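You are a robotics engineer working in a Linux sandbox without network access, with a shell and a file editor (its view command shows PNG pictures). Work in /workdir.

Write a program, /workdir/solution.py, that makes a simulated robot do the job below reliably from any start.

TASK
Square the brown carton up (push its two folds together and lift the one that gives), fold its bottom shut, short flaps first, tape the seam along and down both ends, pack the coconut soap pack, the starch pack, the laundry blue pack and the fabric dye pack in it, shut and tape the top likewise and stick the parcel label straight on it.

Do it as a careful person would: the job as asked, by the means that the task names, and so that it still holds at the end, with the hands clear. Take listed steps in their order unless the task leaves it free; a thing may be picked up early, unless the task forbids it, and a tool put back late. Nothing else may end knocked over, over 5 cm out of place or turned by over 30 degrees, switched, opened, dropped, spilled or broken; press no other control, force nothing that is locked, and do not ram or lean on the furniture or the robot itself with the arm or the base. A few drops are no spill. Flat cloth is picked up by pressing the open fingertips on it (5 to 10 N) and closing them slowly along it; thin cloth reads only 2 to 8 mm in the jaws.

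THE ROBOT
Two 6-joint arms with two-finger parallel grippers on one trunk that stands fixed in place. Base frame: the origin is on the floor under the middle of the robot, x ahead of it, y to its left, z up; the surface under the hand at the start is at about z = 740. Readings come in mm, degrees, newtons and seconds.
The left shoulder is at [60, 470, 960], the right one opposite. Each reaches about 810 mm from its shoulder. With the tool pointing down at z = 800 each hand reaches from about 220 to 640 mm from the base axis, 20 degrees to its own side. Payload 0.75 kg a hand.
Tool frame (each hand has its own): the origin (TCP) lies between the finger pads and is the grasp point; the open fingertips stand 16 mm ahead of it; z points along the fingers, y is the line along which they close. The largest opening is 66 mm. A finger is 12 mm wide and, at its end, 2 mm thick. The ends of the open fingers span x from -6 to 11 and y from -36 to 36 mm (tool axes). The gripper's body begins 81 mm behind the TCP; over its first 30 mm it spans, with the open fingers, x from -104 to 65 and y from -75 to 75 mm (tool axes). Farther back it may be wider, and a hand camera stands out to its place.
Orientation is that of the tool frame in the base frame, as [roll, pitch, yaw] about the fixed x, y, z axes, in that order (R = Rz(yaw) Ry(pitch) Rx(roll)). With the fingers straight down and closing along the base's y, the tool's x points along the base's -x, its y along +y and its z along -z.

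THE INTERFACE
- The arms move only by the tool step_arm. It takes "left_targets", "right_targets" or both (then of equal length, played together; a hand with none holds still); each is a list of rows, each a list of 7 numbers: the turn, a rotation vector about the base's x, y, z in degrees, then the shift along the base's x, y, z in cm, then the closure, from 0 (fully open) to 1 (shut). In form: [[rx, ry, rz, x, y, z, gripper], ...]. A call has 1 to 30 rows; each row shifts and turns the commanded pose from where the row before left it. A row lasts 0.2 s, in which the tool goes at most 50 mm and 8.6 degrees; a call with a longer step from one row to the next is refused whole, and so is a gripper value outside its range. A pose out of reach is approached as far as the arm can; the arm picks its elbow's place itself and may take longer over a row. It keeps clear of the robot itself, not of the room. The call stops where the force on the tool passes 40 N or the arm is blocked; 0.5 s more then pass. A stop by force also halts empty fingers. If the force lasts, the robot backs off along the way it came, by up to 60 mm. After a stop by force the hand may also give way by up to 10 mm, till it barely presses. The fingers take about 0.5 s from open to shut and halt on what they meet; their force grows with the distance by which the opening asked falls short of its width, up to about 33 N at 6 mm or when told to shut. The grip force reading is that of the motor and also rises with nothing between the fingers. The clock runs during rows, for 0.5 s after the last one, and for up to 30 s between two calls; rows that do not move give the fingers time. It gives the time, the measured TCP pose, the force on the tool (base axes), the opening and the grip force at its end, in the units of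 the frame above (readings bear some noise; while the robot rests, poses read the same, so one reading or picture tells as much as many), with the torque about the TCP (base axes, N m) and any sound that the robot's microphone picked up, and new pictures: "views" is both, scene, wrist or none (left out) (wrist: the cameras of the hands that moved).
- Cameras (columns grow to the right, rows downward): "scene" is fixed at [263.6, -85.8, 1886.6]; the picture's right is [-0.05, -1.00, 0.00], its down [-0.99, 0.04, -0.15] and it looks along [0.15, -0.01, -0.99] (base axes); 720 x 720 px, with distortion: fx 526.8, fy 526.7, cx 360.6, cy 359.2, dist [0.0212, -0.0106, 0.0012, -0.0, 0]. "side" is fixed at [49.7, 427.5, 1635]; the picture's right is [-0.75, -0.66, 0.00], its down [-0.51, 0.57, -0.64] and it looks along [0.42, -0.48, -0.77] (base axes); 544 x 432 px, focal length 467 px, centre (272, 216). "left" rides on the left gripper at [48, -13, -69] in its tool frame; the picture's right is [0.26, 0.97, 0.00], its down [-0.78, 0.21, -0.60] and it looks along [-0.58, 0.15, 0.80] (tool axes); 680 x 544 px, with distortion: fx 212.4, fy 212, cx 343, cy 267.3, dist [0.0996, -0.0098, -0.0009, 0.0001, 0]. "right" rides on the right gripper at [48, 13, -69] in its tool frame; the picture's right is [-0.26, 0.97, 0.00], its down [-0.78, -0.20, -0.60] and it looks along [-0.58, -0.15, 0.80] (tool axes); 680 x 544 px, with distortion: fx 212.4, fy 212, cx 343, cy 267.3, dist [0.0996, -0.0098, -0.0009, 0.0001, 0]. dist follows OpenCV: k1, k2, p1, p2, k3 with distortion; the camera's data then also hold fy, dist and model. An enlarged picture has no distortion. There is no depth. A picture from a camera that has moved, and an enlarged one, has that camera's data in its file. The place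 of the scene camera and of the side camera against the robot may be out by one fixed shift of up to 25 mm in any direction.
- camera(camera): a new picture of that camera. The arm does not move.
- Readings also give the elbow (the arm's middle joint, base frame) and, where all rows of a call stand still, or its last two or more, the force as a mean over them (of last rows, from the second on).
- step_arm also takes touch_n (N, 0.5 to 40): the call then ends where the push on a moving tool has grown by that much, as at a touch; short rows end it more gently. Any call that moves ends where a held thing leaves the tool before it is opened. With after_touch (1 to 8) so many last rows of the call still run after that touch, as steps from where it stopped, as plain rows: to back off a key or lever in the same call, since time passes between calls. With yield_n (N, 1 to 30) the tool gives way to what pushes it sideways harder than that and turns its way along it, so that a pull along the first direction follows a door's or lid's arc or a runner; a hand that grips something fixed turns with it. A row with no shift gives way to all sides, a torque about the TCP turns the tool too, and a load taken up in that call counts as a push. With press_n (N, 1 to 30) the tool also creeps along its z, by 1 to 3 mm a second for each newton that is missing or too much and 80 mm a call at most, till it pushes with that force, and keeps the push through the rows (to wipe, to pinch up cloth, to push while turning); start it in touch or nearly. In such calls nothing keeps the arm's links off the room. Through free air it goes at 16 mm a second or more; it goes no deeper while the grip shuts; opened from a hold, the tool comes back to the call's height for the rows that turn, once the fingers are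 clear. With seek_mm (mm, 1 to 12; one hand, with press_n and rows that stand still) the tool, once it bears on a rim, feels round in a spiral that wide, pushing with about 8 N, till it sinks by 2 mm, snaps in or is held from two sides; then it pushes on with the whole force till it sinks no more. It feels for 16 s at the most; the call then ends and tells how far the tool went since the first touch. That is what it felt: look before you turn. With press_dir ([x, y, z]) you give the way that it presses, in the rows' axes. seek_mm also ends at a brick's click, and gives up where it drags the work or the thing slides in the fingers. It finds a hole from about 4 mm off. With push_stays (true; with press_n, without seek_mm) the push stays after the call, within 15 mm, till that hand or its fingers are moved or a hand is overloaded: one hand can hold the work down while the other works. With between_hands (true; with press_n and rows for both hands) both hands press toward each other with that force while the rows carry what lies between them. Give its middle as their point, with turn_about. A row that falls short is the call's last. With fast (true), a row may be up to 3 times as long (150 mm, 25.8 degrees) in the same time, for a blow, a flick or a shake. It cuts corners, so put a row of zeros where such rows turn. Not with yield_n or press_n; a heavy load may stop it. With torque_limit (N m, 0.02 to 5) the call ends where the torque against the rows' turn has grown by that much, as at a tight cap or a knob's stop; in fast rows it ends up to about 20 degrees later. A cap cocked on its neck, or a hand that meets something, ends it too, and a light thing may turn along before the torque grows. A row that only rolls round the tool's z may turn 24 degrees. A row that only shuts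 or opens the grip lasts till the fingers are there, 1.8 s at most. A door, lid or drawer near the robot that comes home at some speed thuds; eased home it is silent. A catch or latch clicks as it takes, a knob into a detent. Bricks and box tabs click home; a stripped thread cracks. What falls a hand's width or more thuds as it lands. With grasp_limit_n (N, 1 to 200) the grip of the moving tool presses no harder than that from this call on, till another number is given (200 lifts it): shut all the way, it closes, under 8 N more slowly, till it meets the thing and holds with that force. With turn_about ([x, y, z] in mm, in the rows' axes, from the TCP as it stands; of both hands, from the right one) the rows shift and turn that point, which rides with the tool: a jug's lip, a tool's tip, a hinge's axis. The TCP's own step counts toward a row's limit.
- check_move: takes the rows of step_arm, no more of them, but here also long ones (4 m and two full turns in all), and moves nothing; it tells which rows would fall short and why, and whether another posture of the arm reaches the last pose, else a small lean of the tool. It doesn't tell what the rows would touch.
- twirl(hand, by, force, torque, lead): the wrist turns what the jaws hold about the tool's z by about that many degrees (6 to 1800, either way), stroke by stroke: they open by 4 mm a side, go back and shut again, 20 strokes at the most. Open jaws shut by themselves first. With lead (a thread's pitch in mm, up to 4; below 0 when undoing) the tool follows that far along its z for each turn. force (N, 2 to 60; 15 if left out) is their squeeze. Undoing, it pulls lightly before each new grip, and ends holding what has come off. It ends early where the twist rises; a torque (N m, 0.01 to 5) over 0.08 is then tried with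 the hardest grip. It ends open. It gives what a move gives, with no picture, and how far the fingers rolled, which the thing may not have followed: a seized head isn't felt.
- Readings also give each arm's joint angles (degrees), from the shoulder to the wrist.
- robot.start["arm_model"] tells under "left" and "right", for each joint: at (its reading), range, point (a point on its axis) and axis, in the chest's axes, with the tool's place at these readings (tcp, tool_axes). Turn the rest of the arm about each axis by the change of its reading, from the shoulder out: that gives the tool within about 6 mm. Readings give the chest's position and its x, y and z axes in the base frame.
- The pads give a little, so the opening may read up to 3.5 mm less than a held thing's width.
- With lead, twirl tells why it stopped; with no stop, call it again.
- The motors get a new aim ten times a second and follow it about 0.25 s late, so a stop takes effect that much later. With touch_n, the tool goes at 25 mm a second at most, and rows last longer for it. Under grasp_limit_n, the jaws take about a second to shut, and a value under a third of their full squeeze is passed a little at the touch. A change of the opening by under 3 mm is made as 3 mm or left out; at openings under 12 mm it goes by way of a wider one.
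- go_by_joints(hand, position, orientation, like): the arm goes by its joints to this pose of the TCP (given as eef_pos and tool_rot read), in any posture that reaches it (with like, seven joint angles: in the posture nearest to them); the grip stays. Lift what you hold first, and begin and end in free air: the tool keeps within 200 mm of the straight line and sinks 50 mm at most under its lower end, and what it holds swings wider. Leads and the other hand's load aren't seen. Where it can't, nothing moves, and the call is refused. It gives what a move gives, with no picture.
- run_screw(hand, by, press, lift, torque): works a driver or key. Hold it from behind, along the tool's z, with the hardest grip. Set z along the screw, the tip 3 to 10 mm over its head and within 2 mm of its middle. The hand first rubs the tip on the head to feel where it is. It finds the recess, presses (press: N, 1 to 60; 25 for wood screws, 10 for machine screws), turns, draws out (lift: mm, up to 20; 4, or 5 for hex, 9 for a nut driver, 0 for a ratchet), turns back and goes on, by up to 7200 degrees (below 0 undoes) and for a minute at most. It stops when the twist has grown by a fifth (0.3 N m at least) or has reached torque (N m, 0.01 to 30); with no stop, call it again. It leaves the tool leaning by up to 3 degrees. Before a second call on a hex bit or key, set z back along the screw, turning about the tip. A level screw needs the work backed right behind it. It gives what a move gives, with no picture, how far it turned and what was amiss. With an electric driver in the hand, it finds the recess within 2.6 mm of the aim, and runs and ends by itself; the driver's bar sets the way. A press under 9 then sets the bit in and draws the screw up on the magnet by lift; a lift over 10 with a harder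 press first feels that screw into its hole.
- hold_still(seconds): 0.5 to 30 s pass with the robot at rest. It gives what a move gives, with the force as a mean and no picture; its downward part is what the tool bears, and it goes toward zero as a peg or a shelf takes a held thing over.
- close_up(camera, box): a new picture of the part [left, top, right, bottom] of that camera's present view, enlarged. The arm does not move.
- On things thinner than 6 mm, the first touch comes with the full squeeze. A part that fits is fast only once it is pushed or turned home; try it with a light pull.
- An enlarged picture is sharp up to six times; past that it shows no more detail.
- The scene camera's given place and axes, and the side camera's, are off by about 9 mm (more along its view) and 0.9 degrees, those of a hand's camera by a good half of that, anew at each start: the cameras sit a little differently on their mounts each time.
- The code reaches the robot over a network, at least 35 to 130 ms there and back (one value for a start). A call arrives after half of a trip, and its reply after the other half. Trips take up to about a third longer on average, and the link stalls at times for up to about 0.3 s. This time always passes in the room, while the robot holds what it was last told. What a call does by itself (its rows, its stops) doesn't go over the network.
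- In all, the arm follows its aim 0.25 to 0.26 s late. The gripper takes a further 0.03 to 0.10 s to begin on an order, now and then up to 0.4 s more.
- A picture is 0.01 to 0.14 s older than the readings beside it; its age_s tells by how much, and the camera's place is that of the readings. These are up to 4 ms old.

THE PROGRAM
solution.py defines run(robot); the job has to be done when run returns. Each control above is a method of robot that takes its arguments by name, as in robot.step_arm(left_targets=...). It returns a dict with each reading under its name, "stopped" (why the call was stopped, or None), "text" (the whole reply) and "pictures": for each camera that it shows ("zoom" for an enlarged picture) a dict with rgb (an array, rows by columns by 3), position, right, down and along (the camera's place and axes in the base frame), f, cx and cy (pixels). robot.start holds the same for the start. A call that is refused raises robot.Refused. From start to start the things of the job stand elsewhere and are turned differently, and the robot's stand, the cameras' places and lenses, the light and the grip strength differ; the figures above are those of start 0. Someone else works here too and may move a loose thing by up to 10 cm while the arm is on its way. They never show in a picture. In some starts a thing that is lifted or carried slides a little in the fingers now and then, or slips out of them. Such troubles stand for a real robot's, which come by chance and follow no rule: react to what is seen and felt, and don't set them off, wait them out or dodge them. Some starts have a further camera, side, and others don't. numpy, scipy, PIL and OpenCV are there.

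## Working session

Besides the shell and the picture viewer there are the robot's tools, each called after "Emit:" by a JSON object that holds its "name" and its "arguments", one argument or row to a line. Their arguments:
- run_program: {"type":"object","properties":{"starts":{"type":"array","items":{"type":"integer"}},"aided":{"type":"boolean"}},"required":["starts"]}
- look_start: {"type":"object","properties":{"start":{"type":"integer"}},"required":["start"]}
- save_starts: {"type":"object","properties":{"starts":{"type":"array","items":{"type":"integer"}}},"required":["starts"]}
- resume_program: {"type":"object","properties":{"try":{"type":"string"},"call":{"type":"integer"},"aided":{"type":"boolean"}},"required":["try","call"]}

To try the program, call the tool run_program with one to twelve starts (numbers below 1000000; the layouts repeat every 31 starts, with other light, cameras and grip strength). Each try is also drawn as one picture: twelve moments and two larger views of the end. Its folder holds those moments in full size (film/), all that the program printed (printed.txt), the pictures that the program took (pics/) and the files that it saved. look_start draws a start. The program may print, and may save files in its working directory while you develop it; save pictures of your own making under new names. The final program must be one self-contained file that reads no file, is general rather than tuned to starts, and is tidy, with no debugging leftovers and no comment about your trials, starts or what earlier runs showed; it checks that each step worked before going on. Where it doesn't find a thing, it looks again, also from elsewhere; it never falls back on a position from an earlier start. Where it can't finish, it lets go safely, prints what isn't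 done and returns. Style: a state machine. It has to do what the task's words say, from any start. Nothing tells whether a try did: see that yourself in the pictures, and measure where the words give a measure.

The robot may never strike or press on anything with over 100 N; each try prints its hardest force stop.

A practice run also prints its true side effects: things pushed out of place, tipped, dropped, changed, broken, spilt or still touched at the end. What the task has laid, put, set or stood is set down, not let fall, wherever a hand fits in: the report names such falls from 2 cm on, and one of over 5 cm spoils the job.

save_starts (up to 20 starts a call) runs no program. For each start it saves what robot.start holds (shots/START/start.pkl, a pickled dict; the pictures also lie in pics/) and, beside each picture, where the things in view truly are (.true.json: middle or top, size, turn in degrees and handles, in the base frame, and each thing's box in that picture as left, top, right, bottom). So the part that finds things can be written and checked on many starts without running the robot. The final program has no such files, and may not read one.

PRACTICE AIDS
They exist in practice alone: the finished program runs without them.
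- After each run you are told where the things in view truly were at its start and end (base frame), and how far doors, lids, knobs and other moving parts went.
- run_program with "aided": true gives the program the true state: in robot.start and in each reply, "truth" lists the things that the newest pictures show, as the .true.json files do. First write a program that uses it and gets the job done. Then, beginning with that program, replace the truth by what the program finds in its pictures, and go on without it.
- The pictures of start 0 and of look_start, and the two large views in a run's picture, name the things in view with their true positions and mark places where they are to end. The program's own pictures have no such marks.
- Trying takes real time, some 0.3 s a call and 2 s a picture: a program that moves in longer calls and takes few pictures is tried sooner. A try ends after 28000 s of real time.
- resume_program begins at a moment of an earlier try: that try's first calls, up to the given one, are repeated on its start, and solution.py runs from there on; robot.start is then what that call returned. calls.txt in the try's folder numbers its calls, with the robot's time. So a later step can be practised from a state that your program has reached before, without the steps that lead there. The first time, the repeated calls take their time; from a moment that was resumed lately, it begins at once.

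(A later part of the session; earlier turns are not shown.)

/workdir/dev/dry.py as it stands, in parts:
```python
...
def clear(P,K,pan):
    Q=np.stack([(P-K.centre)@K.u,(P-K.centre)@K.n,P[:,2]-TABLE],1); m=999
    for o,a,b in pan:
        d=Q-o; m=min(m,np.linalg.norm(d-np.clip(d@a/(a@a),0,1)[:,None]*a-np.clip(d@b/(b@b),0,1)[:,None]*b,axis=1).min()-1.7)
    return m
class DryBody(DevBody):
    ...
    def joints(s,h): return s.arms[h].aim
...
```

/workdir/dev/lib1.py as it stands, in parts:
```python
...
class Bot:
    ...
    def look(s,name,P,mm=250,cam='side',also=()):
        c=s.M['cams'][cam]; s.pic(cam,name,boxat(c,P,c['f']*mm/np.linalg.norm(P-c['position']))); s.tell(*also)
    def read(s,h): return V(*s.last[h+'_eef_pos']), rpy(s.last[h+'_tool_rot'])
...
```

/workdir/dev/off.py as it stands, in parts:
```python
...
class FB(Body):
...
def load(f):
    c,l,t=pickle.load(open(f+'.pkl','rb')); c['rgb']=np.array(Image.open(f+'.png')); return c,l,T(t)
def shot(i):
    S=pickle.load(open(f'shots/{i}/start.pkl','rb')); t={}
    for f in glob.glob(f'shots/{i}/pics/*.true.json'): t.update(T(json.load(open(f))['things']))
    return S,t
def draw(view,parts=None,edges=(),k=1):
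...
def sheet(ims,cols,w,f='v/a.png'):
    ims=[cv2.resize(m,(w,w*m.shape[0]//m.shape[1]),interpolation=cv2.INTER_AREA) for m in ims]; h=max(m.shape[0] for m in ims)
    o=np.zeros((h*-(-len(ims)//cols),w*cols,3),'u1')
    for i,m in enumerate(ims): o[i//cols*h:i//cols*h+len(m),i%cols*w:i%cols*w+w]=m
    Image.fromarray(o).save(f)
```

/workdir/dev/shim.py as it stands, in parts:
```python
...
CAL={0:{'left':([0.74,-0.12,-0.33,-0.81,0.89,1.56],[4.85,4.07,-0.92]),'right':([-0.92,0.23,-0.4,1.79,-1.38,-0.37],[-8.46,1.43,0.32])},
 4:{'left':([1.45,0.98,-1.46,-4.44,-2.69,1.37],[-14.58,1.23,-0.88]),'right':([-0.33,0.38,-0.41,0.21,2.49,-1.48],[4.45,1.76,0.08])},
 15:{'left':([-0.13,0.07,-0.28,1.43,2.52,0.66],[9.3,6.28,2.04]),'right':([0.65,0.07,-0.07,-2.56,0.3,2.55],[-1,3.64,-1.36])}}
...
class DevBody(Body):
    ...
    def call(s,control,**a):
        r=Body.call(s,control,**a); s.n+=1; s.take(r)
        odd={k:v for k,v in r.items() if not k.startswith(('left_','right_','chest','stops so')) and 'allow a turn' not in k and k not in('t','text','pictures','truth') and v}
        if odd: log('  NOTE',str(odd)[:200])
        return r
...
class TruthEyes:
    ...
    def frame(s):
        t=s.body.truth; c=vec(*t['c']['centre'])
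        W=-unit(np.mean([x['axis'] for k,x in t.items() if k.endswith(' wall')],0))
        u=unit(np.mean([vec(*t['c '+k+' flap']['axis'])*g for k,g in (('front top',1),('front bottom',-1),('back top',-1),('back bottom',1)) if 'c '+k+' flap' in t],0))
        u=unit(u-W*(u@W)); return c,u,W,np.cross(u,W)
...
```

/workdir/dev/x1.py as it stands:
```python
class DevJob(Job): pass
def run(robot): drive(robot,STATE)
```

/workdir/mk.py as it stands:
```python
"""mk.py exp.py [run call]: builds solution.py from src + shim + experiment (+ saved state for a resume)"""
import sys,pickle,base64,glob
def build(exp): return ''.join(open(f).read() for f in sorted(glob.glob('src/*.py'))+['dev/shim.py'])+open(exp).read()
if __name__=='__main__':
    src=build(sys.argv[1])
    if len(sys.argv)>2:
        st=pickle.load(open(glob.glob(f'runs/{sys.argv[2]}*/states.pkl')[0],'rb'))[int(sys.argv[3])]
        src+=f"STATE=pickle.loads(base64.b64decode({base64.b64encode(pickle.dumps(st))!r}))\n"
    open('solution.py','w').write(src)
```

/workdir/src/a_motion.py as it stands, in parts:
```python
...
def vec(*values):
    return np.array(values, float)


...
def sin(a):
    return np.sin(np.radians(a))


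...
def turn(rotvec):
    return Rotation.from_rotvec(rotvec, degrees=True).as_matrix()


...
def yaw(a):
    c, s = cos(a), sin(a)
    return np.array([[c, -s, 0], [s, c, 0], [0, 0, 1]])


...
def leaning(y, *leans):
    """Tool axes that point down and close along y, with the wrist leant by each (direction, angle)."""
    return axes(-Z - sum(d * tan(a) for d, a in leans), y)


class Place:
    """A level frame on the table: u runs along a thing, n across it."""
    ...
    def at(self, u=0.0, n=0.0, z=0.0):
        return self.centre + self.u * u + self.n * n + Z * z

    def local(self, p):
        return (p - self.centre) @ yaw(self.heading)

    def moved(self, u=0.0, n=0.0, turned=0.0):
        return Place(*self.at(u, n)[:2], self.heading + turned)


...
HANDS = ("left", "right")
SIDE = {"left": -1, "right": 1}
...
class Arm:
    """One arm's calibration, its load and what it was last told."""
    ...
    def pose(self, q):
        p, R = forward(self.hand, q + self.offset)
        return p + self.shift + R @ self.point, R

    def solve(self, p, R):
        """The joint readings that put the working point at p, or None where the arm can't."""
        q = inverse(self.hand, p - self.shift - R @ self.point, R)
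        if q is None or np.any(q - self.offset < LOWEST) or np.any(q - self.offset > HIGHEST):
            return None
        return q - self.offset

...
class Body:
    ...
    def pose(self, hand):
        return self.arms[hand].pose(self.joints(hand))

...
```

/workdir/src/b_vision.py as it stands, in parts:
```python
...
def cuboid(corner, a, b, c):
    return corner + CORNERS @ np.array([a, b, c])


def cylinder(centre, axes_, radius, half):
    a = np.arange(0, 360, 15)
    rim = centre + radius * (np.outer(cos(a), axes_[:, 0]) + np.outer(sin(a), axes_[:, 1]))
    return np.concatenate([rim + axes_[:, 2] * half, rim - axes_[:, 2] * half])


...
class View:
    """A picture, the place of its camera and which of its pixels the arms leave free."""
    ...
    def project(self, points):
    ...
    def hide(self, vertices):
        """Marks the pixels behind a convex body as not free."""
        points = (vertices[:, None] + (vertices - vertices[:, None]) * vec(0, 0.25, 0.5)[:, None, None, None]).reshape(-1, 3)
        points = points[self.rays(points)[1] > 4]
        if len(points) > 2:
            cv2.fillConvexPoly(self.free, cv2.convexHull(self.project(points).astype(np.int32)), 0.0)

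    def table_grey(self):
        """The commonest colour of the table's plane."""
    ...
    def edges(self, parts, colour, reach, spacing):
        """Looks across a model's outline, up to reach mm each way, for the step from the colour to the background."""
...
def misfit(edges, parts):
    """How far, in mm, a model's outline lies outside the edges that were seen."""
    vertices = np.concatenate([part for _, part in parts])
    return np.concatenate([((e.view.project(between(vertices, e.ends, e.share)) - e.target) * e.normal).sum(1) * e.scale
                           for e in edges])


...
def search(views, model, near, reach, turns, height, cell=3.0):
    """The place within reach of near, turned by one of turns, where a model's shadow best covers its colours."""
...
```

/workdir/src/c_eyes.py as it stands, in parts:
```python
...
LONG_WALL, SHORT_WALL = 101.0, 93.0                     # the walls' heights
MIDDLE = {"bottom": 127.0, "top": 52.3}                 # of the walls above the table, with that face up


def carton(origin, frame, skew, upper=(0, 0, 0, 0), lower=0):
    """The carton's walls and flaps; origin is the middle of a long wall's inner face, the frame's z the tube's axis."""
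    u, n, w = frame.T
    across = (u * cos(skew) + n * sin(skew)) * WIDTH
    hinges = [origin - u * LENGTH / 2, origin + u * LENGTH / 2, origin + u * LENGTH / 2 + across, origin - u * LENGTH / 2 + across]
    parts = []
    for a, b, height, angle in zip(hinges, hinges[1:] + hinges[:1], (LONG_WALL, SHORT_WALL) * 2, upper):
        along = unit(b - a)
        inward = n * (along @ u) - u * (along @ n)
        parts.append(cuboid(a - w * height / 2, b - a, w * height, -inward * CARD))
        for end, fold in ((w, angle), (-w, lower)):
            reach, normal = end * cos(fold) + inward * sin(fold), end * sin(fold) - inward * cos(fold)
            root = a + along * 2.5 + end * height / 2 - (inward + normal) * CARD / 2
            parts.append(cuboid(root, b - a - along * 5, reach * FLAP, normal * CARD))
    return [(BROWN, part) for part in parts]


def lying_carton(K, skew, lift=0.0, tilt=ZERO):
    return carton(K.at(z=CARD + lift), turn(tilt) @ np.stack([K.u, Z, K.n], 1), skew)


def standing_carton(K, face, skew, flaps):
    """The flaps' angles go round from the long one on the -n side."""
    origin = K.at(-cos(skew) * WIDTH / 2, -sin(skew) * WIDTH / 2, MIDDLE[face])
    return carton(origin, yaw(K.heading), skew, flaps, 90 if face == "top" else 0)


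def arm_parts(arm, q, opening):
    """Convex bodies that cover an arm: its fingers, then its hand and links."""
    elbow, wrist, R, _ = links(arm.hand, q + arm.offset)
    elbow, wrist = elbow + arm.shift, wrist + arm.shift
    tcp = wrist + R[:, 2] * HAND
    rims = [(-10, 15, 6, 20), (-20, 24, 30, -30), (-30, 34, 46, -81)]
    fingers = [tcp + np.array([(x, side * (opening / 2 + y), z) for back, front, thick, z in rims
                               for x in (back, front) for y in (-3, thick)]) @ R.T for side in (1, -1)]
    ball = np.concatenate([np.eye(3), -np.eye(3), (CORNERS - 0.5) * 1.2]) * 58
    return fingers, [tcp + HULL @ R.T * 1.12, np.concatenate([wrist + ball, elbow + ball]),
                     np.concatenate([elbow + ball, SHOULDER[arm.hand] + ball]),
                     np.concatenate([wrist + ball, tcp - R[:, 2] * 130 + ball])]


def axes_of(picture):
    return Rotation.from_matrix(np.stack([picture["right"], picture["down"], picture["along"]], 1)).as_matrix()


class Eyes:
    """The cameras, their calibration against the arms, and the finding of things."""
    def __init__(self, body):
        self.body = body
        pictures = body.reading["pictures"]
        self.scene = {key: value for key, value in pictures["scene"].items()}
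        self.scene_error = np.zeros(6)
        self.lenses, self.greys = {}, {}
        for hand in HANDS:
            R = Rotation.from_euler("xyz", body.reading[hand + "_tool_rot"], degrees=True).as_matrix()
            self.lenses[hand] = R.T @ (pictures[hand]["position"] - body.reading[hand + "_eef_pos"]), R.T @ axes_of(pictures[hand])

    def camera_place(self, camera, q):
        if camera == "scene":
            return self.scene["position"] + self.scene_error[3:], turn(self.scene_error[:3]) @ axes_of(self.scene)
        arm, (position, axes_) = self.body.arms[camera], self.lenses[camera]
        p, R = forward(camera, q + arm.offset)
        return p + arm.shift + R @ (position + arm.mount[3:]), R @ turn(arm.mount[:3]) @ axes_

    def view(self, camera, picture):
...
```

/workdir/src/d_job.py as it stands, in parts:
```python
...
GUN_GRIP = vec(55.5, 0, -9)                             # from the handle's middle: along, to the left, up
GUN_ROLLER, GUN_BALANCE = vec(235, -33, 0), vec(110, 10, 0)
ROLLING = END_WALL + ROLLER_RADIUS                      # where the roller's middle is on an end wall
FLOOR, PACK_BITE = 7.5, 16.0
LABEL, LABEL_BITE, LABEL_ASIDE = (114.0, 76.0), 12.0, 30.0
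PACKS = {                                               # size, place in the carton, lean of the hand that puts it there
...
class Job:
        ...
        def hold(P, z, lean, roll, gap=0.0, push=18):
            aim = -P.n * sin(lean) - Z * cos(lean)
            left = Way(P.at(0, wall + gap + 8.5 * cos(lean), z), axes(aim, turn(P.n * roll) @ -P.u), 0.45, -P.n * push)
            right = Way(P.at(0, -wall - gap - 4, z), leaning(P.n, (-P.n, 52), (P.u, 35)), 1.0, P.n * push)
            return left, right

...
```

View /workdir/v/a.png

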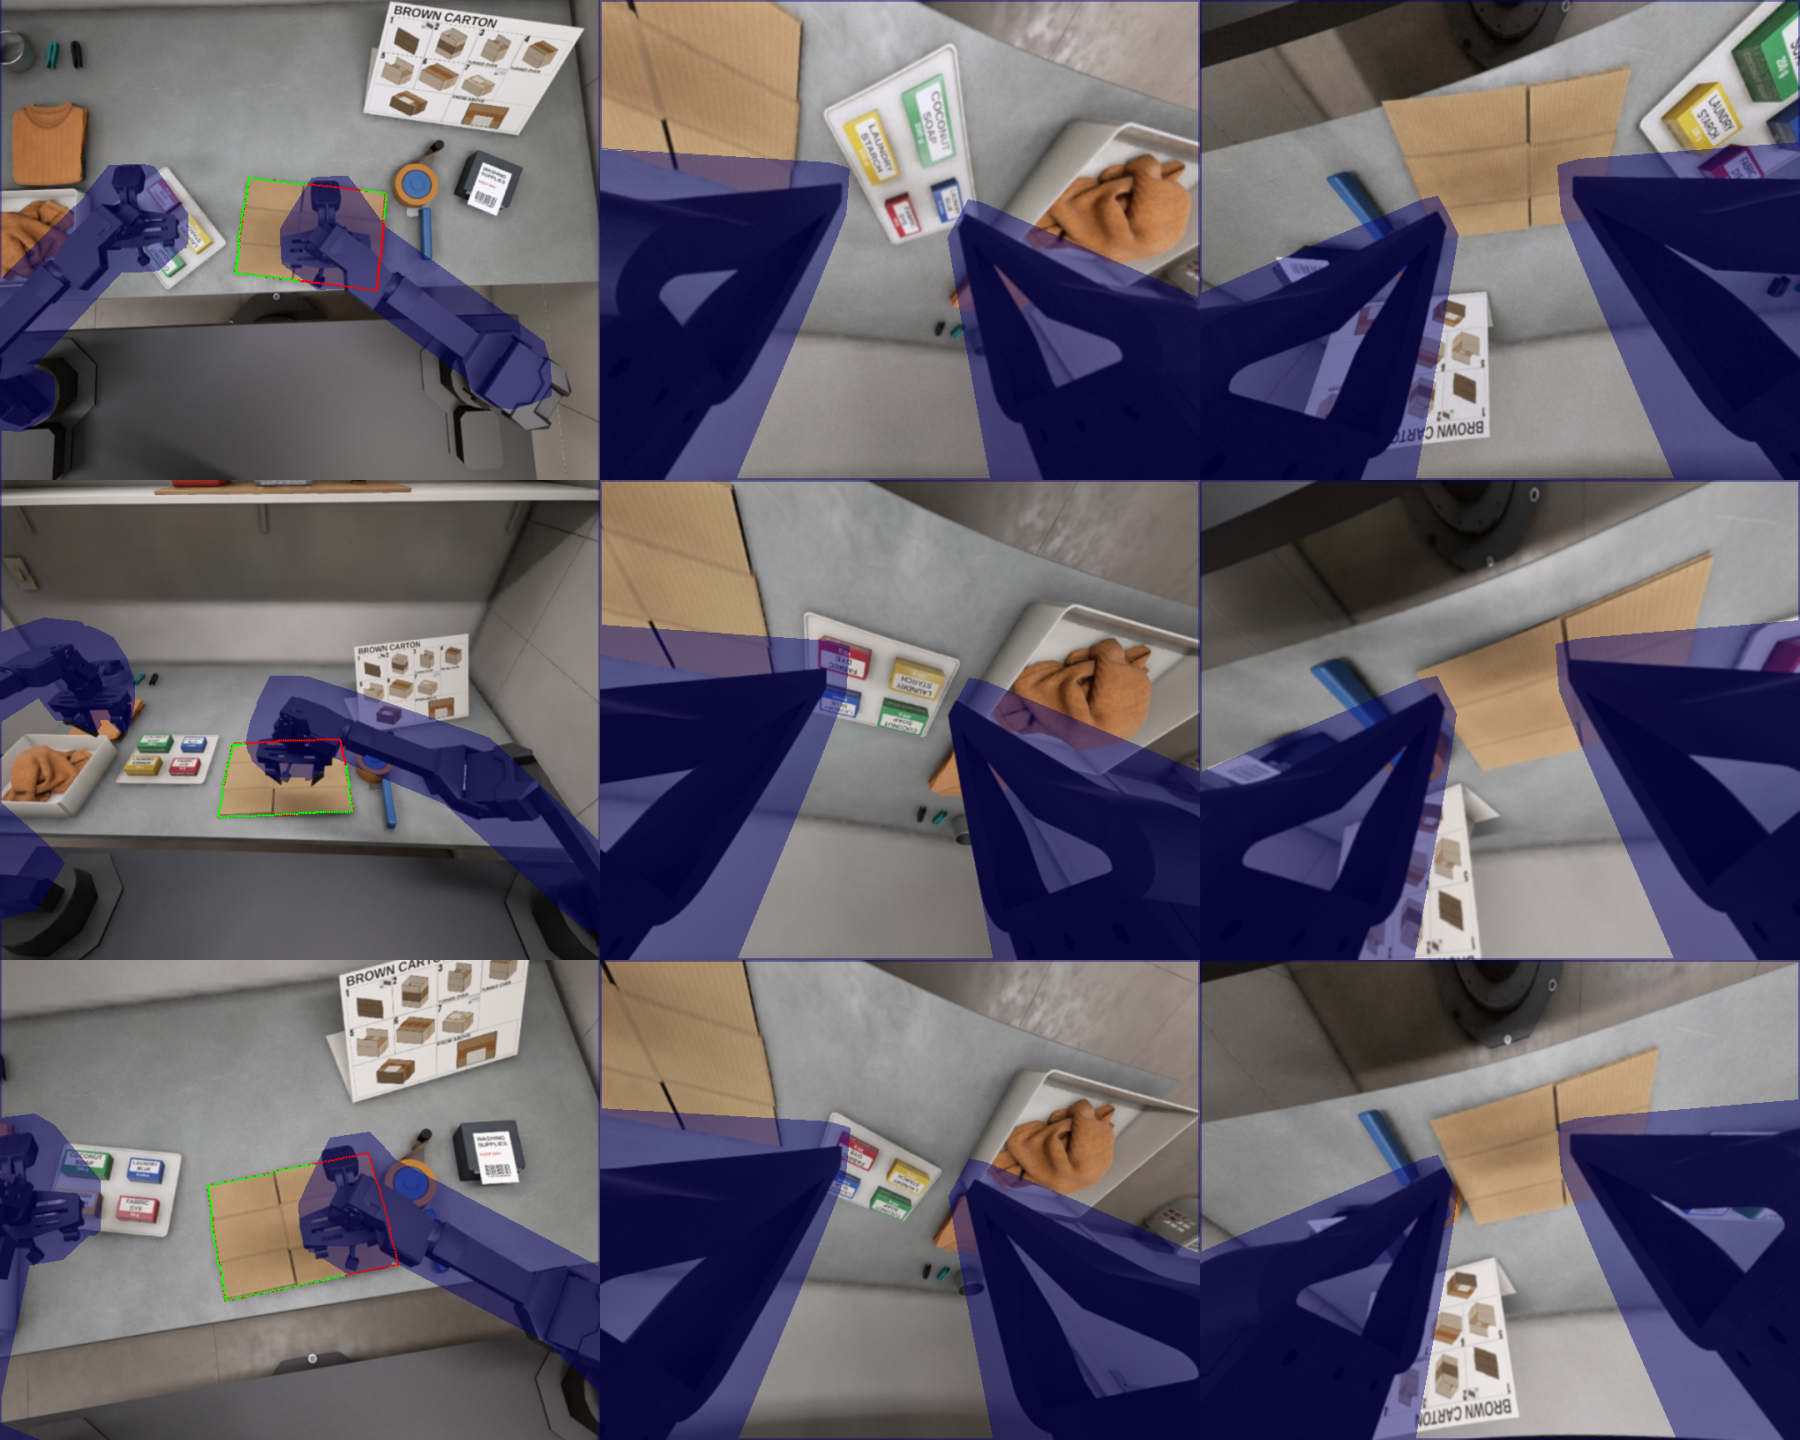

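```bash
cd /workdir; cat >> src/c_eyes.py <<'E'

    def sight_flat(self, view, K):
        """The flat carton's edges in one picture, whatever the error of the camera's place; None if they aren't clear."""
        K = search([view], lambda K: lying_carton(K, FLAT), K, 70, range(-9, 10, 3), 10, 4)
        found = fit([view], lambda x: lying_carton(Place(*x[:3]), FLAT, x[3], vec(*x[4:], 0)),
                    [*K.centre[:2], K.heading, 0, 0, 0], [30, 30, 6, 15, 4, 4], (30, 20, 12, 8, 5, 3))
        return found.edges[0] if found.support > 0.7 else None

    def calibrate(self, K, edges):
        """Fits the arms' offsets and the cameras' places to the flat carton's edges; gives the misfit left, in mm."""
        arms = [self.body.arms[hand] for hand in HANDS]
        spread = vec(*[*[1.5] * 3, *[3] * 3, 10, 10, 3, *[0.5] * 3, *[3] * 3, 0.5] * 2, *[0.7] * 3, *[15] * 3, 0.5, 40, 40, 5)

        def errors(scaled):
            x = scaled * spread
            for arm, own in zip(arms, (x[:16], x[16:32])):
                arm.offset, arm.shift, arm.mount = own[:6], own[6:9], own[9:15]
            self.scene_error = x[32:38]
            blur = {"left": x[15], "right": x[31], "scene": x[38]}
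            for e in edges:
                e.view.position, e.view.axes = self.camera_place(e.view.camera, e.view.joints)
            halo = np.concatenate([blur[e.view.camera] * e.scale for e in edges])
            return misfit(edges, lying_carton(K.moved(*x[39:]), FLAT)) + halo

        def residuals(scaled, width):
            off = errors(scaled)
            return np.concatenate([off / np.sqrt(1 + np.abs(off) / width) / 3, scaled])

        scaled = np.zeros(len(spread))
        for width in (100, 1):
            scaled = least_squares(residuals, scaled, args=(width,), max_nfev=12, ftol=1e-3).x
        return np.median(np.abs(errors(scaled))), K.moved(*(scaled * spread)[39:])
E
sed -i 's/^MIDDLE = /FLAT = 2.0                                              # the angle between the walls of the flat carton\nMIDDLE = /' src/c_eyes.py
cat > dev/t.py <<'E'
exec(open('dev/off.py').read())
for i in (0,4,15):
    S,t=shot(i); b=FB(S); E=Eyes(b); [E.view(c,S['pictures'][c]) for c in ('scene','left','right')]; run=f'runs/008_start{i}'
    c,l,t=load(run+'/zoom'); b.reading=l; v=E.view('scene',c); K=search([v],lambda K:lying_carton(K,2),Place(450,40,-90),(130,220),range(-48,49,4),10,4)
    sc=E.sight_flat(v,K); ED={}; ims=[]
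    for h in HANDS:
        for k in range(16):
            c,l,_=load(f'{run}/{h}{k:02d}'); b.reading=l; v=E.view(h,c); ED[h,k]=E.sight_flat(v,K)
    print(i,'lost',[k for k,e in ED.items() if e is None],len(sc.ends))
    Kt=Place(*t['c']['centre'][:2],t['c']['yaw'])
    def probe(K2):
        o=[]
        for h in HANDS:
            a=b.arms[h]; r=Arm(h); r.offset,r.shift=map(np.array,CAL[i][h]); d=[]
            for p,R in ((vec(400,-20,760),leaning(Y)),(vec(350,-50,920),leaning(Y,(-Y*SIDE[h],40))),(vec(450,-350*SIDE[h],780),leaning(X,(-X,20)))):
                q=r.solve(p,R); d.append((K2.local(a.pose(q)[0])-Kt.local(p))@yaw(Kt.heading).T)
            o.append(np.concatenate(d).round().astype(int))
        return o
    for sub in (range(16),range(8),range(8,16),range(5)):
        t0=time.time(); e,K2=E.calibrate(K,[sc]+[e for (h,k),e in ED.items() if e and k in sub]); 
        print(len(sub),'%.2f %.1fs'%(e,time.time()-t0),(K2.centre-Kt.centre)[:2].round(),round(K2.heading-Kt.heading,1),*probe(K2),'cam',E.scene_error.round(1))
        if len(sub)==16:
            for h in HANDS: print('   ',b.arms[h].offset,b.arms[h].shift,b.arms[h].mount)
E
python3 dev/t.py
```

```text
0 lost [] 306
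16 0.45 1.8s [3. 1.] 0.2 [-1 -2 -1 -1 -1 -1 -3 -1  0] [ 1  0  1  0 -1  0 -1  0  1] cam [-0.3 -0.2  0.6  1.  -6.1 -7.4]
    [ 0.3 -0.1 -0.2 -0.8  0.7  1.5] [ 2.9  1.3 -0.4] [-0.  -0.5 -0.1  2.6  0.3 -5.2]
    [-0.7 -0.  -0.1  1.7 -1.5 -0.3] [-3.6  2.1  0.3] [-0.7  0.3  0.  -2.3 -2.6  1. ]
8 0.43 1.1s [4. 1.] 0.1 [-2 -1  0 -1 -2  1 -3 -1  1] [1 0 1 0 0 0 0 0 0] cam [-0.3 -0.3  0.5  1.5 -6.1 -7.4]
8 0.42 1.0s [3. 1.] 0.2 [-1 -1  0 -1 -1  0 -4 -1  0] [ 1  0  0  0  0 -1  0  0  0] cam [-0.3 -0.2  0.5  1.  -6.3 -7.4]
5 0.36 0.7s [4. 0.] 0.2 [-1 -1  1 -1  0  1 -4  0  1] [ 0  0  0 -1 -1 -1 -2  1  0] cam [-0.3 -0.3  0.5  1.6 -6.6 -7.5]
4 lost [('left', 12)] 266Traceback (most recent call last):
  File "/workdir/dev/t.py", line 21, in <module>
    print(len(sub),'%.2f %.1fs'%(e,time.time()-t0),(K2.centre-Kt.centre)[:2].round(),round(K2.heading-Kt.heading,1),*probe(K2),'cam',E.scene_error.round(1))
                                                                                                                     ~~~~~^^^^
  File "/workdir/dev/t.py", line 16, in probe
    q=r.solve(p,R); d.append((K2.local(a.pose(q)[0])-Kt.local(p))@yaw(Kt.heading).T)
                                       ~~~~~~^^^
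  File "<string>", line 198, in pose
TypeError: unsupported operand type(s) for +: 'NoneType' and 'float'
```

```bash
cd /workdir; sed -i 's/leaning(X,(-X,20))/leaning(Y,(-X,20))/; s/vec(350,-50,920)/vec(350,0,920)/; s/vec(400,-20,760),leaning(Y)/vec(400,-20,760),leaning(Y,(-Y*SIDE[h],20))/' dev/t.py; python3 dev/t.py
```

```text
0 lost [] 306
16 0.45 1.9s [3. 1.] 0.2 [-1 -1  0 -1 -1 -1 -3 -1  0] [ 0  0  1  0 -1  0 -1  0  1] cam [-0.3 -0.2  0.6  1.  -6.1 -7.4]
    [ 0.3 -0.1 -0.2 -0.8  0.7  1.5] [ 2.9  1.3 -0.4] [-0.  -0.5 -0.1  2.6  0.3 -5.2]
    [-0.7 -0.  -0.1  1.7 -1.5 -0.3] [-3.6  2.1  0.3] [-0.7  0.3  0.  -2.3 -2.6  1. ]
8 0.43 1.0s [4. 1.] 0.1 [-1 -1  0 -1 -2  1 -3 -1  1] [1 0 1 0 0 0 0 0 0] cam [-0.3 -0.3  0.5  1.5 -6.1 -7.4]
8 0.42 1.0s [3. 1.] 0.2 [-1 -1  0 -1 -1  0 -4 -1  0] [ 1  0  0  1  0 -1  0  0  0] cam [-0.3 -0.2  0.5  1.  -6.3 -7.4]
5 0.36 0.7s [4. 0.] 0.2 [-1  0  1 -1  0  1 -4  0  1] [ 0  0  0  0 -1 -1 -2  1  0] cam [-0.3 -0.3  0.5  1.6 -6.6 -7.5]
4 lost [('left', 12)] 266
16 0.52 1.9s [2. 0.] -0.2 [-1 -2 -2  0 -3 -2 -1 -3 -1] [ 1 -1 -1  1 -1 -1  2  0 -1] cam [  0.3  -0.5  -0.4   6.9  -3.7 -13.8]
    [ 1.6  1.2 -1.5 -4.6 -2.7  1.4] [-12.1  -0.5   0.1] [ 0.2  0.3  0.  -2.9 -1.3  6.2]
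    [-0.4  0.2 -0.   0.4  2.3 -1.4] [ 7.9  2.1 -0.6] [-0.3 -0.1 -0.1 -3.7 -0.4  6.8]
8 0.48 1.1s [-1.  1.] -0.2 [ 0 -2 -2  0 -2 -4 -3 -4 -2] [ 1 -1  0  2 -2 -1  2  0  0] cam [  0.3  -0.5  -0.3   5.3  -3.2 -13.5]
8 0.35 1.0s [ 2. -1.] -0.2 [ 0 -3 -3  0 -4 -2  1 -3 -1] [ 1  0 -1  1  0 -1  1  1 -1] cam [  0.2  -0.5  -0.3   6.8  -4.2 -13.9]
5 0.41 0.7s [-3.  1.] -0.0 [ 0 -1 -2  0  0 -5 -2 -4 -2] [ 2  1 -3  2  1 -3  4  1 -3] cam [  0.2  -0.5  -0.2   3.4  -3.6 -13.2]
15 lost [] 256
16 0.45 1.8s [-3.  5.] 0.4 [ 0 -3 -2  0 -3 -3 -3 -3 -2] [ 0 -1  1  0 -2  1  0 -1  1] cam [ -0.3  -0.6  -0.2  -4.2 -13.7   3. ]
    [-0.7 -0.   0.2  1.4  2.4  0.6] [2.1 3.3 1. ] [-0.1 -0.2 -0.  -1.3  0.7  1.2]
    [ 1.1 -0.3  0.  -2.5  0.3  2.6] [-1.   4.1 -2.8] [ 0.4  0.1  0.   3.   2.5 -5.8]
8 0.44 1.1s [-3.  4.] 0.4 [-1 -3 -4  0 -4 -4 -1 -3 -3] [ 0  0  0  0 -1  0  0 -1  0] cam [ -0.3  -0.6  -0.2  -4.  -14.1   3. ]
8 0.36 1.1s [-3.  5.] 0.4 [-1 -2 -2 -1 -2 -3 -3 -3 -2] [ 0 -2  3 -1 -3  3  0 -2  2] cam [ -0.3  -0.6  -0.2  -3.8 -13.4   3. ]
5 0.31 0.9s [-2.  5.] 0.3 [ 0 -2 -4  0 -3 -4 -5 -3 -3] [ 0 -1  0 -1 -1  0  0 -1  0] cam [ -0.3  -0.7  -0.3  -3.1 -13.6   2.9]
```

```bash
cd /workdir; cat >> src/c_eyes.py <<'E'


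E
python3 - <<'E'
s=open('/workdir/src/c_eyes.py').read().rstrip()+'\n'
s=s.replace('''def arm_parts(''','''def tape_gun(origin, frame, D=(131, 22, 28, 137, 27, 0, 53, 24, 31, 27)):
    """From the handle's middle: x runs to the nose, z along the roll's axis."""
    handle = cuboid(origin - frame @ vec(*D[:3]) / 2, *(frame * D[:3]).T)
    hub = origin + frame @ vec(*D[3:6])
    return [(BLUE, handle), (BROWN, cylinder(hub, frame, D[6], D[7])), (BLUE, cylinder(hub + frame[:, 2] * D[9], frame, D[8], 0.1))]


def upright_box(P, size, foot, colour):
    return [(colour, cuboid(P.at(-size[0] / 2, -size[1] / 2, foot), P.u * size[0], P.n * size[1], Z * size[2]))]


def arm_parts(''')
open('/workdir/src/c_eyes.py','w').write(s)
E
cat >> dev/off.py <<'E'
def run8(i):
    S,t=shot(i); b=FB(S); E=Eyes(b); [E.view(c,S['pictures'][c]) for c in ('scene','left','right')]; run=f'runs/008_start{i}'
    c,l,t0=load(run+'/zoom'); b.reading=l; v=E.view('scene',c); K=search([v],lambda K:lying_carton(K,2),Place(450,40,-90),(130,220),range(-48,49,4),10,4)
    ED=[E.sight_flat(v,K)]; L=[]; t.update(t0)
    for h in HANDS:
        for k in range(16):
            c,l,tt=load(f'{run}/{h}{k:02d}'); b.reading=l; v=E.view(h,c); ED.append(E.sight_flat(v,K)); L.append((h,c,l)); t.update(tt)
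    e,K2=E.calibrate(K,[e for e in ED if e]); V=[]
    for h,c,l in L+[('scene',*load(run+'/scene')[:2])]: b.reading=l; V.append(E.view(h,c))
    Kt=Place(*t['c']['centre'][:2],t['c']['yaw'])
    conv=lambda p,h=0:Place(*K2.at(*Kt.local(vec(*p))[:2])[:2],h+K2.heading-Kt.heading)
    return E,V,t,conv,K2
E
cat > dev/t.py <<'E'
exec(open('dev/off.py').read()); ims=[]
for i in (0,4,15):
    E,V,t,conv,K=run8(i); g=t['gun']; G=conv(g['handles'][0],g['yaw']); print(g['handles'],g['centre'],g['size'],g['foot_top_z'])
    D0=vec(131, 22, 28, 137, 27, 0, 53, 24, 31, 27)
    m=lambda x:tape_gun(G.at(x[0],x[1],x[2]),yaw(G.heading+x[3]),x[4:])
    f=fit(V,m,[0,0,29,0,*D0],[5,5,5,2,*[5]*10],(12,8,5,4,3),4); print(i,f.values,f.support)
    best=sorted(V,key=lambda v:-sum(len(e.ends) for e in f.edges if e.view is v))[:2]
    for v in best:
        u,w=(v.project(G.at(80,0,30))*2).astype(int); im=np.pad(draw(v,m(f.values),f.edges,2),((300,300),(300,300),(0,0))); ims.append(im[w+50:w+550,u:u+600])
    for n,size,col in (('coconut soap pack',(95,52,36),GREEN),('starch pack',(90,50,34),YELLOW),('laundry blue pack',(70,46,30),BLUE),('fabric dye pack',(80,48,28),RED),('parcel label',(76,114,.2),WHITE)):
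        P=conv(t[n]['centre'],t[n]['yaw']); m=lambda x:upright_box(P.moved(*x[:3]),x[4:],x[3],col)
        f=fit(V,m,[0,0,0,4 if col!=WHITE else 75,*size],[5,5,3,3,3,3,3 if col!=WHITE else .01],(8,5,4,3),4); print('  ',n,f.values,round(f.support,2),sum(len(e.ends) for e in f.edges))
sheet(ims,3,600)
E
python3 dev/t.py
```

```text
[[374.0, -422.0, 769.0]] [468.0, -410.0, 769.0] [307.0, 125.0, 58.0] [740.0, 798.0]
0 [  4.3   0.1  28.9  -0.4 127.8  18.   29.9 124.   27.4   1.3  53.5  24.6  36.9  23.4] 0.956268221574344
   coconut soap pack [ 1.2  0.2 -0.   5.3 93.5 50.6 36.5] 0.9 872
   starch pack [ 0.9  0.3 -0.4  3.8 87.2 49.7 35.9] 0.96 1349
   laundry blue pack [ 4.2  1.8 -0.4  3.8 66.9 42.6 30.7] 0.88 609
   fabric dye pack [ 1.2 -0.5 -0.4  4.6 77.5 47.8 28. ] 0.95 988
   parcel label [  2.5  -0.6  -0.5  74.5  77.5 117.8   0.2] 0.88 678
[[357.0, -332.0, 769.0]] [451.0, -314.0, 769.0] [307.0, 125.0, 58.0] [740.0, 798.0]
4 [  6.1   1.1  28.5   0.1 127.   20.4  27.4 123.8  26.8   1.7  53.2  24.6  36.7  23.5] 0.9462116830537883
   coconut soap pack [ 0.1 -0.2  0.7  3.6 92.3 51.9 37.4] 0.88 1208
   starch pack [-1.4 -0.2  0.4  3.9 87.3 48.2 35.8] 0.91 1507
   laundry blue pack [-2.1 -0.5  0.5  5.9 66.1 44.4 29.9] 0.7 583
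   fabric dye pack [-2.6 -0.8 -0.2  5.5 76.1 45.5 29.1] 0.75 853
   parcel label [  1.9   0.7  -0.4  72.4  77.3 116.3   0.2] 0.96 619
[[357.0, -382.0, 769.0]] [451.0, -364.0, 769.0] [307.0, 125.0, 58.0] [740.0, 798.0]
15 [  5.9   0.9  30.3   0.1 126.8  19.   29.2 124.1  25.6  -0.3  53.4  24.7  36.9  23.5] 0.957680250783699
   coconut soap pack [ 0.9 -2.4 -0.6  8.7 93.1 50.7 36.9] 0.96 543
   starch pack [ 0.5 -0.6 -0.2  6.7 87.6 48.8 35.2] 0.99 751
   laundry blue pack [-0.9 -1.8 -0.3  7.  69.3 44.1 31.2] 0.94 818
   fabric dye pack [-0.  -0.2 -0.5  4.3 79.5 46.  30.1] 0.98 1192
   parcel label [  0.5   0.2  -0.3  74.9  77.4 114.9   0.2] 0.92 780
```

View /workdir/v/a.png

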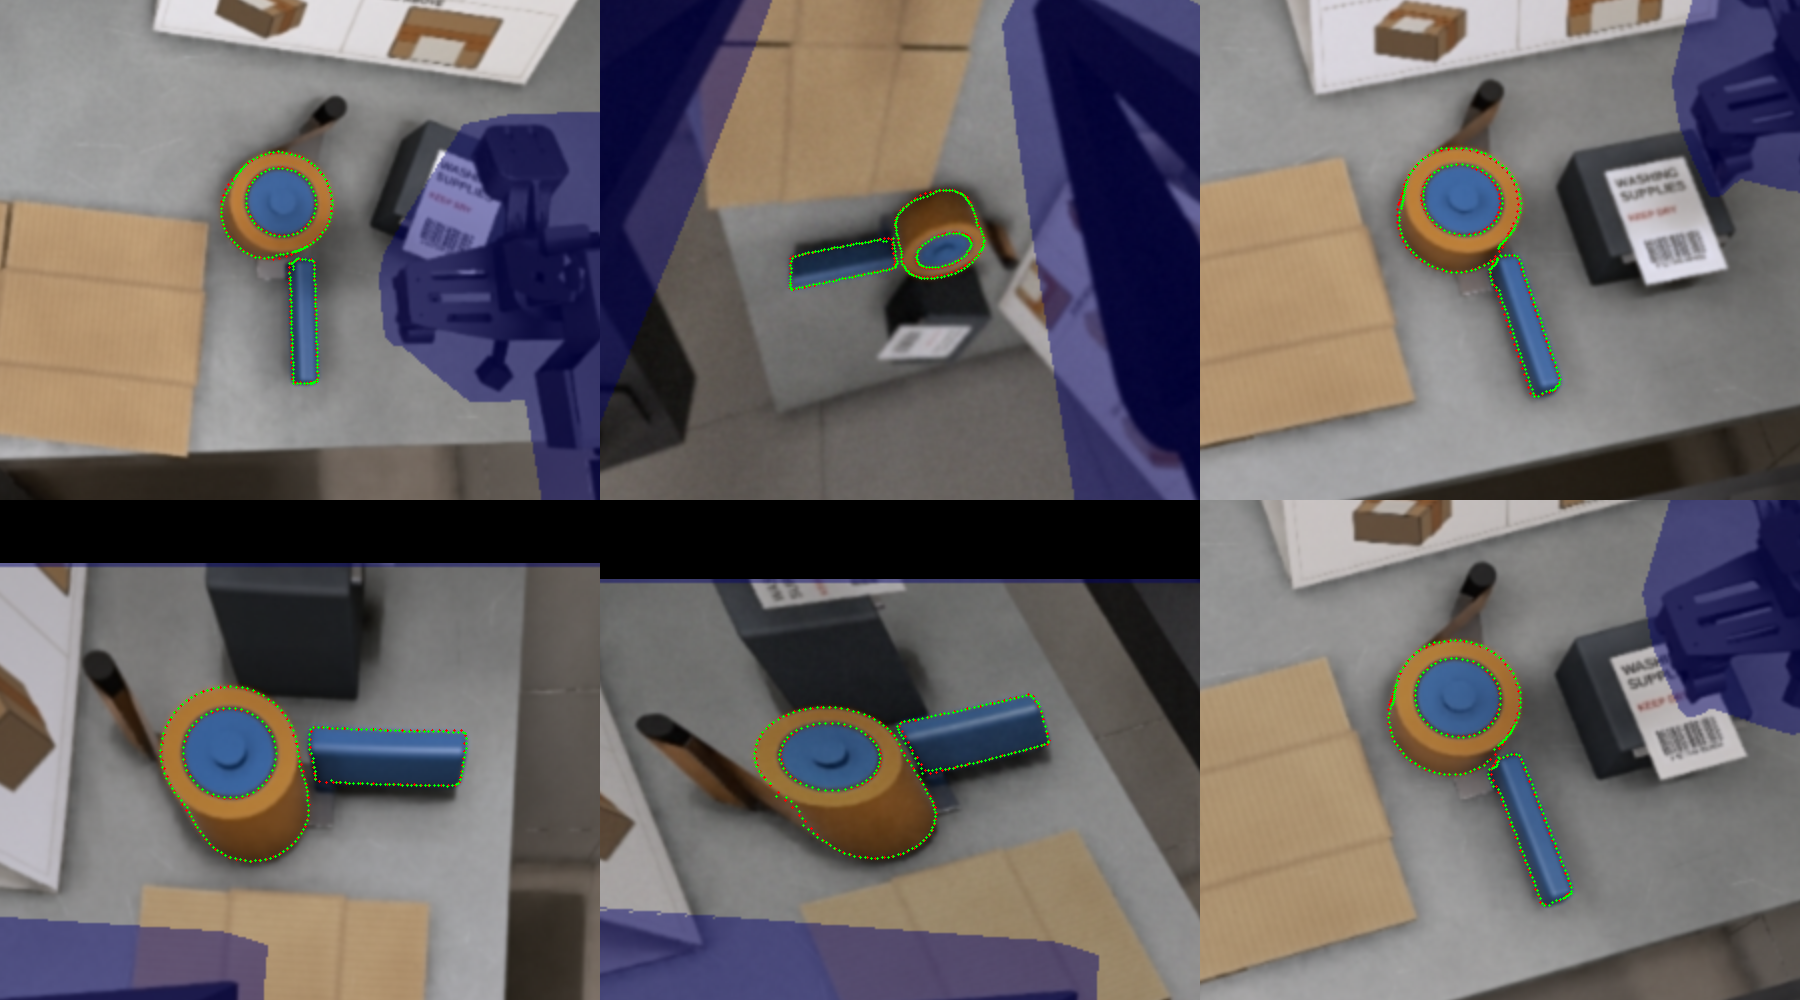

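```bash
cd /workdir; cp -r src src_bak1; python3 - <<'E'
s=open('src/c_eyes.py').read()
a=s.index("def tape_gun("); b=s.index("def upright_box(")
s=s[:a]+'''def tape_gun(origin, frame):
    """Its handle, roll and hub; origin is in the handle, the frame's x runs to the nose and its z along the roll's axis."""
    handle = cuboid(origin + frame @ vec(-58, -9.7, -14.5), *(frame * [127, 19.4, 29]).T)
    middle = origin + frame @ GUN_ROLL
    return [(BLUE, handle), (BROWN, cylinder(middle, frame, 53.4, 24.6)),
            (BLUE, cylinder(middle + frame[:, 2] * 24.4, frame, 36.8, 0.1))]


'''+s[b:]
s=s.replace('''def carton(origin''','''GUN_ROLL, GUN_ROLLER, GUN_HEIGHT = vec(129.5, 27.3, 0), vec(235, -33, 0), 29.3
PACKS = {"coconut soap pack": ((95, 52, 36), GREEN), "starch pack": ((90, 50, 34), YELLOW),
         "laundry blue pack": ((70, 46, 30), BLUE), "fabric dye pack": ((80, 48, 28), RED)}
TRAY, TRAY_FLOOR = (265, 190, 10), 4.5
LABEL, FEEDER_TOP = (114.0, 76.0), 75.0

Thing = namedtuple("Thing", "name model usual spread height")
Thing.__doc__ = "What to look for: model(place, shape) gives its parts; the shape's values are usually near usual."
Sighting = namedtuple("Sighting", "thing place shape support")


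def carton(origin''').replace("face up\n\n\nGUN_ROLL","face up\nGUN_ROLL")
s=s.replace('''def arm_parts(''','''def lying(skew, spread=10):
    return Thing("carton", lambda K, shape: lying_carton(K, *shape), [skew], [spread], 10 + 75 * sin(skew))


def standing(face, short, long, spread=6):
    """The carton with that face up and its upper flaps folded in by about these angles."""
    loose = face == "bottom" and short < 45
    return Thing("carton", lambda K, shape: standing_carton(K, face, shape[0], shape[1:]),
                 [90, long, short, long, short], [6 if loose else 1.5, *[spread] * 4], MIDDLE[face] + 20)


def lying_pack(name):
    size, colour = PACKS[name]
    return Thing(name, lambda P, shape: upright_box(P, np.subtract(size, [2.5, 1.5, 0]), TRAY_FLOOR, colour), [], [], size[2])


def flat_label(height):
    return Thing("label", lambda P, shape: upright_box(P, (*LABEL, 0.2), height, WHITE), [], [], height)


LYING_GUN = Thing("tape gun", lambda G, shape: tape_gun(G.at(z=GUN_HEIGHT), yaw(G.heading)), [], [], 45)


def arm_parts(''')
s=s.replace("self.scene = {key: value for key, value in pictures[\"scene\"].items()}","self.scene = pictures[\"scene\"]")
s=s.replace('''        self.lenses, self.greys = {}, {}
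''','''        self.lenses, self.greys = {}, {}
''').replace('''axes_of(pictures[hand])

''','''axes_of(pictures[hand])
        self.overview = self.view("scene", self.scene)

''',1)
s=s.replace('''    def sight_flat(''','''    def look(self, cameras, target, extent):
        """New views; that of the scene camera is enlarged to show extent mm round the target."""
        views = []
        for camera in cameras:
            if camera == "scene":
                size = np.array(self.overview.rgb.shape[1::-1])
                half = min(self.scene["f"] * extent / np.linalg.norm(target - self.overview.position), size.min() / 2)
                middle = np.clip(self.overview.project(target), half, size - half)
                reply = self.body.call("close_up", camera=camera, box=[int(v) for v in (*middle - half, *middle + half)])
                views.append(self.view(camera, reply["pictures"]["zoom"]))
            else:
                views.append(self.view(camera, self.body.call("camera", camera=camera)["pictures"][camera]))
        return views

    def refine(self, views, thing, place, shape, reaches=(24, 14, 8, 5, 4)):
        found = fit(views, lambda x: thing.model(Place(*x[:3]), x[3:]), [*place.centre[:2], place.heading, *shape],
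                    [30, 30, 12, *thing.spread], reaches, 6 if thing.name == "carton" else 3)
        return Sighting(thing, Place(*found.values[:3]), found.values[3:], found.support)

    def locate(self, views, things, near, reach, turns):
        """The best sighting of one of these things within reach of near and turned from it by about one of turns."""
        sightings = []
        for thing in things:
            place = search(views, lambda P: thing.model(P, thing.usual), near, reach, turns, thing.height)
            sightings.append(self.refine(views, thing, place, thing.usual))
        return max(sightings, key=lambda sighting: sighting.support)

    def gun_in_hand(self, hold):
        """The gun's handle and axes in the right tool's frame, which are about as hold gives them; None if it isn't there."""
        p, R = self.body.pose("right")
        tcp = p - R @ self.body.arms["right"].point

        def held(x):
            frame = turn(x[3:]) @ hold[1]
            return hold[0] + x[:3] + (hold[1] - frame) @ hold[1].T @ -hold[0], frame

        found = fit(self.look(["right"], p, 0), lambda x: tape_gun(tcp + R @ held(x)[0], R @ held(x)[1]),
                    np.zeros(6), [5, 0.5, 5, 0.7, 6, 0.7], (16, 10, 6, 4, 3), 3)
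        return held(found.values) if found.support > 0.5 else None

    def sight_flat(''')
s=s.replace('''        return np.median(np.abs(errors(scaled))), K.moved(*(scaled * spread)[39:])''','''        left = np.median(np.abs(errors(scaled)))
        self.overview = self.view("scene", self.scene)
        return left, K.moved(*(scaled * spread)[39:])''')
open('src/c_eyes.py','w').write(s)
E
cat > dev/t.py <<'E'
exec(open('dev/off.py').read())
LAY=pickle.load(open('dev/layouts.pkl','rb'))
for i in range(31):
    S,t=shot(i); b=FB(S); E=Eyes(b); v=E.overview
    c=E.locate([v],[lying(2,.3)],Place(450,40,-90),(130,220),range(-48,49,4)); d=c.place.centre[:2]-t['c']['centre'][:2]
    sv=View('side',S['pictures']['side'],S['pictures']['side']['position'],axes_of(S['pictures']['side'])); sv.joints=None
    for h in HANDS:
        for p in sum(arm_parts(b.arms[h],b.joints(h),66),[]): sv.hide(p)
    sv.grey=sv.table_grey(); c2=E.locate([sv],[lying(2,.3)],c.place,60,range(-6,7,3)); d2=c2.place.centre[:2]-t['c']['centre'][:2]
    o=[]
    for w,dd in ((v,d),(sv,d2)):
        g=E.locate([w],[LYING_GUN],Place(380,-320,0),(130,220),range(-40,41,4)); G=Place(*(g.place.at(93.7,17.3)[:2]-dd),g.place.heading); o.append((g.support,G))
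    s,G=max(o,key=lambda a:a[0])
    known=t.get('gun'); print(i,[round(x[0],1) for x in o],G.centre[:2].round(),round(G.heading),known and (known['centre'][:2],known['yaw']),end=' | ')
    LAY[i]['gun']=(*known['centre'][:2],known['yaw']) if known else (*G.centre[:2],G.heading)
pickle.dump(LAY,open('dev/layouts2.pkl','wb'))
E
python3 dev/t.py
```

```text
0 [np.float64(1.0), np.float64(0.9)] [ 465. -413.] -4 None | 1 [np.float64(1.0), np.float64(0.8)] [ 487. -410.] 13 None | 2 [np.float64(1.0), np.float64(0.1)] [ 485. -322.] -11 ([487.0, -321.0], -10.0) | 3 [np.float64(0.8), np.float64(0.8)] [ 427. -338.] -7 None | 4 [np.float64(0.1), np.float64(0.7)] [ 456. -301.] -40 None | 5 [np.float64(0.9), np.float64(1.0)] [ 436. -279.] 2 None | 6 [np.float64(1.0), np.float64(0.9)] [ 467. -304.] -7 None | 7 [np.float64(1.0), np.float64(0.9)] [ 503. -311.] 1 None | 8 [np.float64(1.0), np.float64(0.2)] [ 423. -245.] 2 None | 9 [np.float64(0.7), np.float64(0.3)] [ 425. -201.] -4 ([426.0, -200.0], -4.0) | 10 [np.float64(0.9), np.float64(0.9)] [ 455. -285.] 27 None | 11 [np.float64(1.0), np.float64(0.2)] [ 509. -294.] 14 None | 12 [np.float64(0.1), np.float64(0.8)] [ 432. -403.] 4 None | 13 [np.float64(0.8), np.float64(0.1)] [ 466. -344.] -3 None | 14 [np.float64(1.0), np.float64(1.0)] [ 453. -210.] 0 ([451.0, -215.0], 0.0) | 15 [np.float64(0.1), np.float64(0.7)] [ 452. -366.] -3 None | 16 [np.float64(1.0), np.float64(0.8)] [ 439. -420.] 0 None | 17 [np.float64(1.0), np.float64(0.9)] [ 435. -351.] -7 None | 18 [np.float64(0.1), np.float64(0.8)] [ 479. -253.] -1 ([473.0, -254.0], 1.0) | 19 [np.float64(1.0), np.float64(0.8)] [ 427. -409.] -4 ([431.0, -407.0], -3.0) | 20 [np.float64(1.0), 0.0] [ 450. -210.] -5 None | 21 [np.float64(1.0), np.float64(0.1)] [ 454. -350.] -4 None | 22 [np.float64(1.0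), np.float64(0.1)] [ 472. -276.] -2 None | 23 [np.float64(0.1), np.float64(0.9)] [ 436. -242.] 3 None | 24 [np.float64(0.1), np.float64(0.7)] [ 459. -370.] -41 ([455.0, -390.0], 7.0) | 25 [np.float64(0.1), np.float64(0.9)] [ 453. -190.] 0 ([450.0, -186.0], 0.0) | 26 [np.float64(1.0), np.float64(0.8)] [ 436. -345.] 8 None | 27 [np.float64(1.0), np.float64(1.0)] [ 499. -252.] -20 ([501.0, -265.0], 0.0) | 28 [np.float64(1.0), np.float64(0.9)] [ 494. -274.] 14 ([495.0, -274.0], 14.0) | 29 [np.float64(0.9), np.float64(0.2)] [ 447. -312.] 0 None | 30 [np.float64(1.0), np.float64(1.0)] [ 517. -290.] -4 None | 
```

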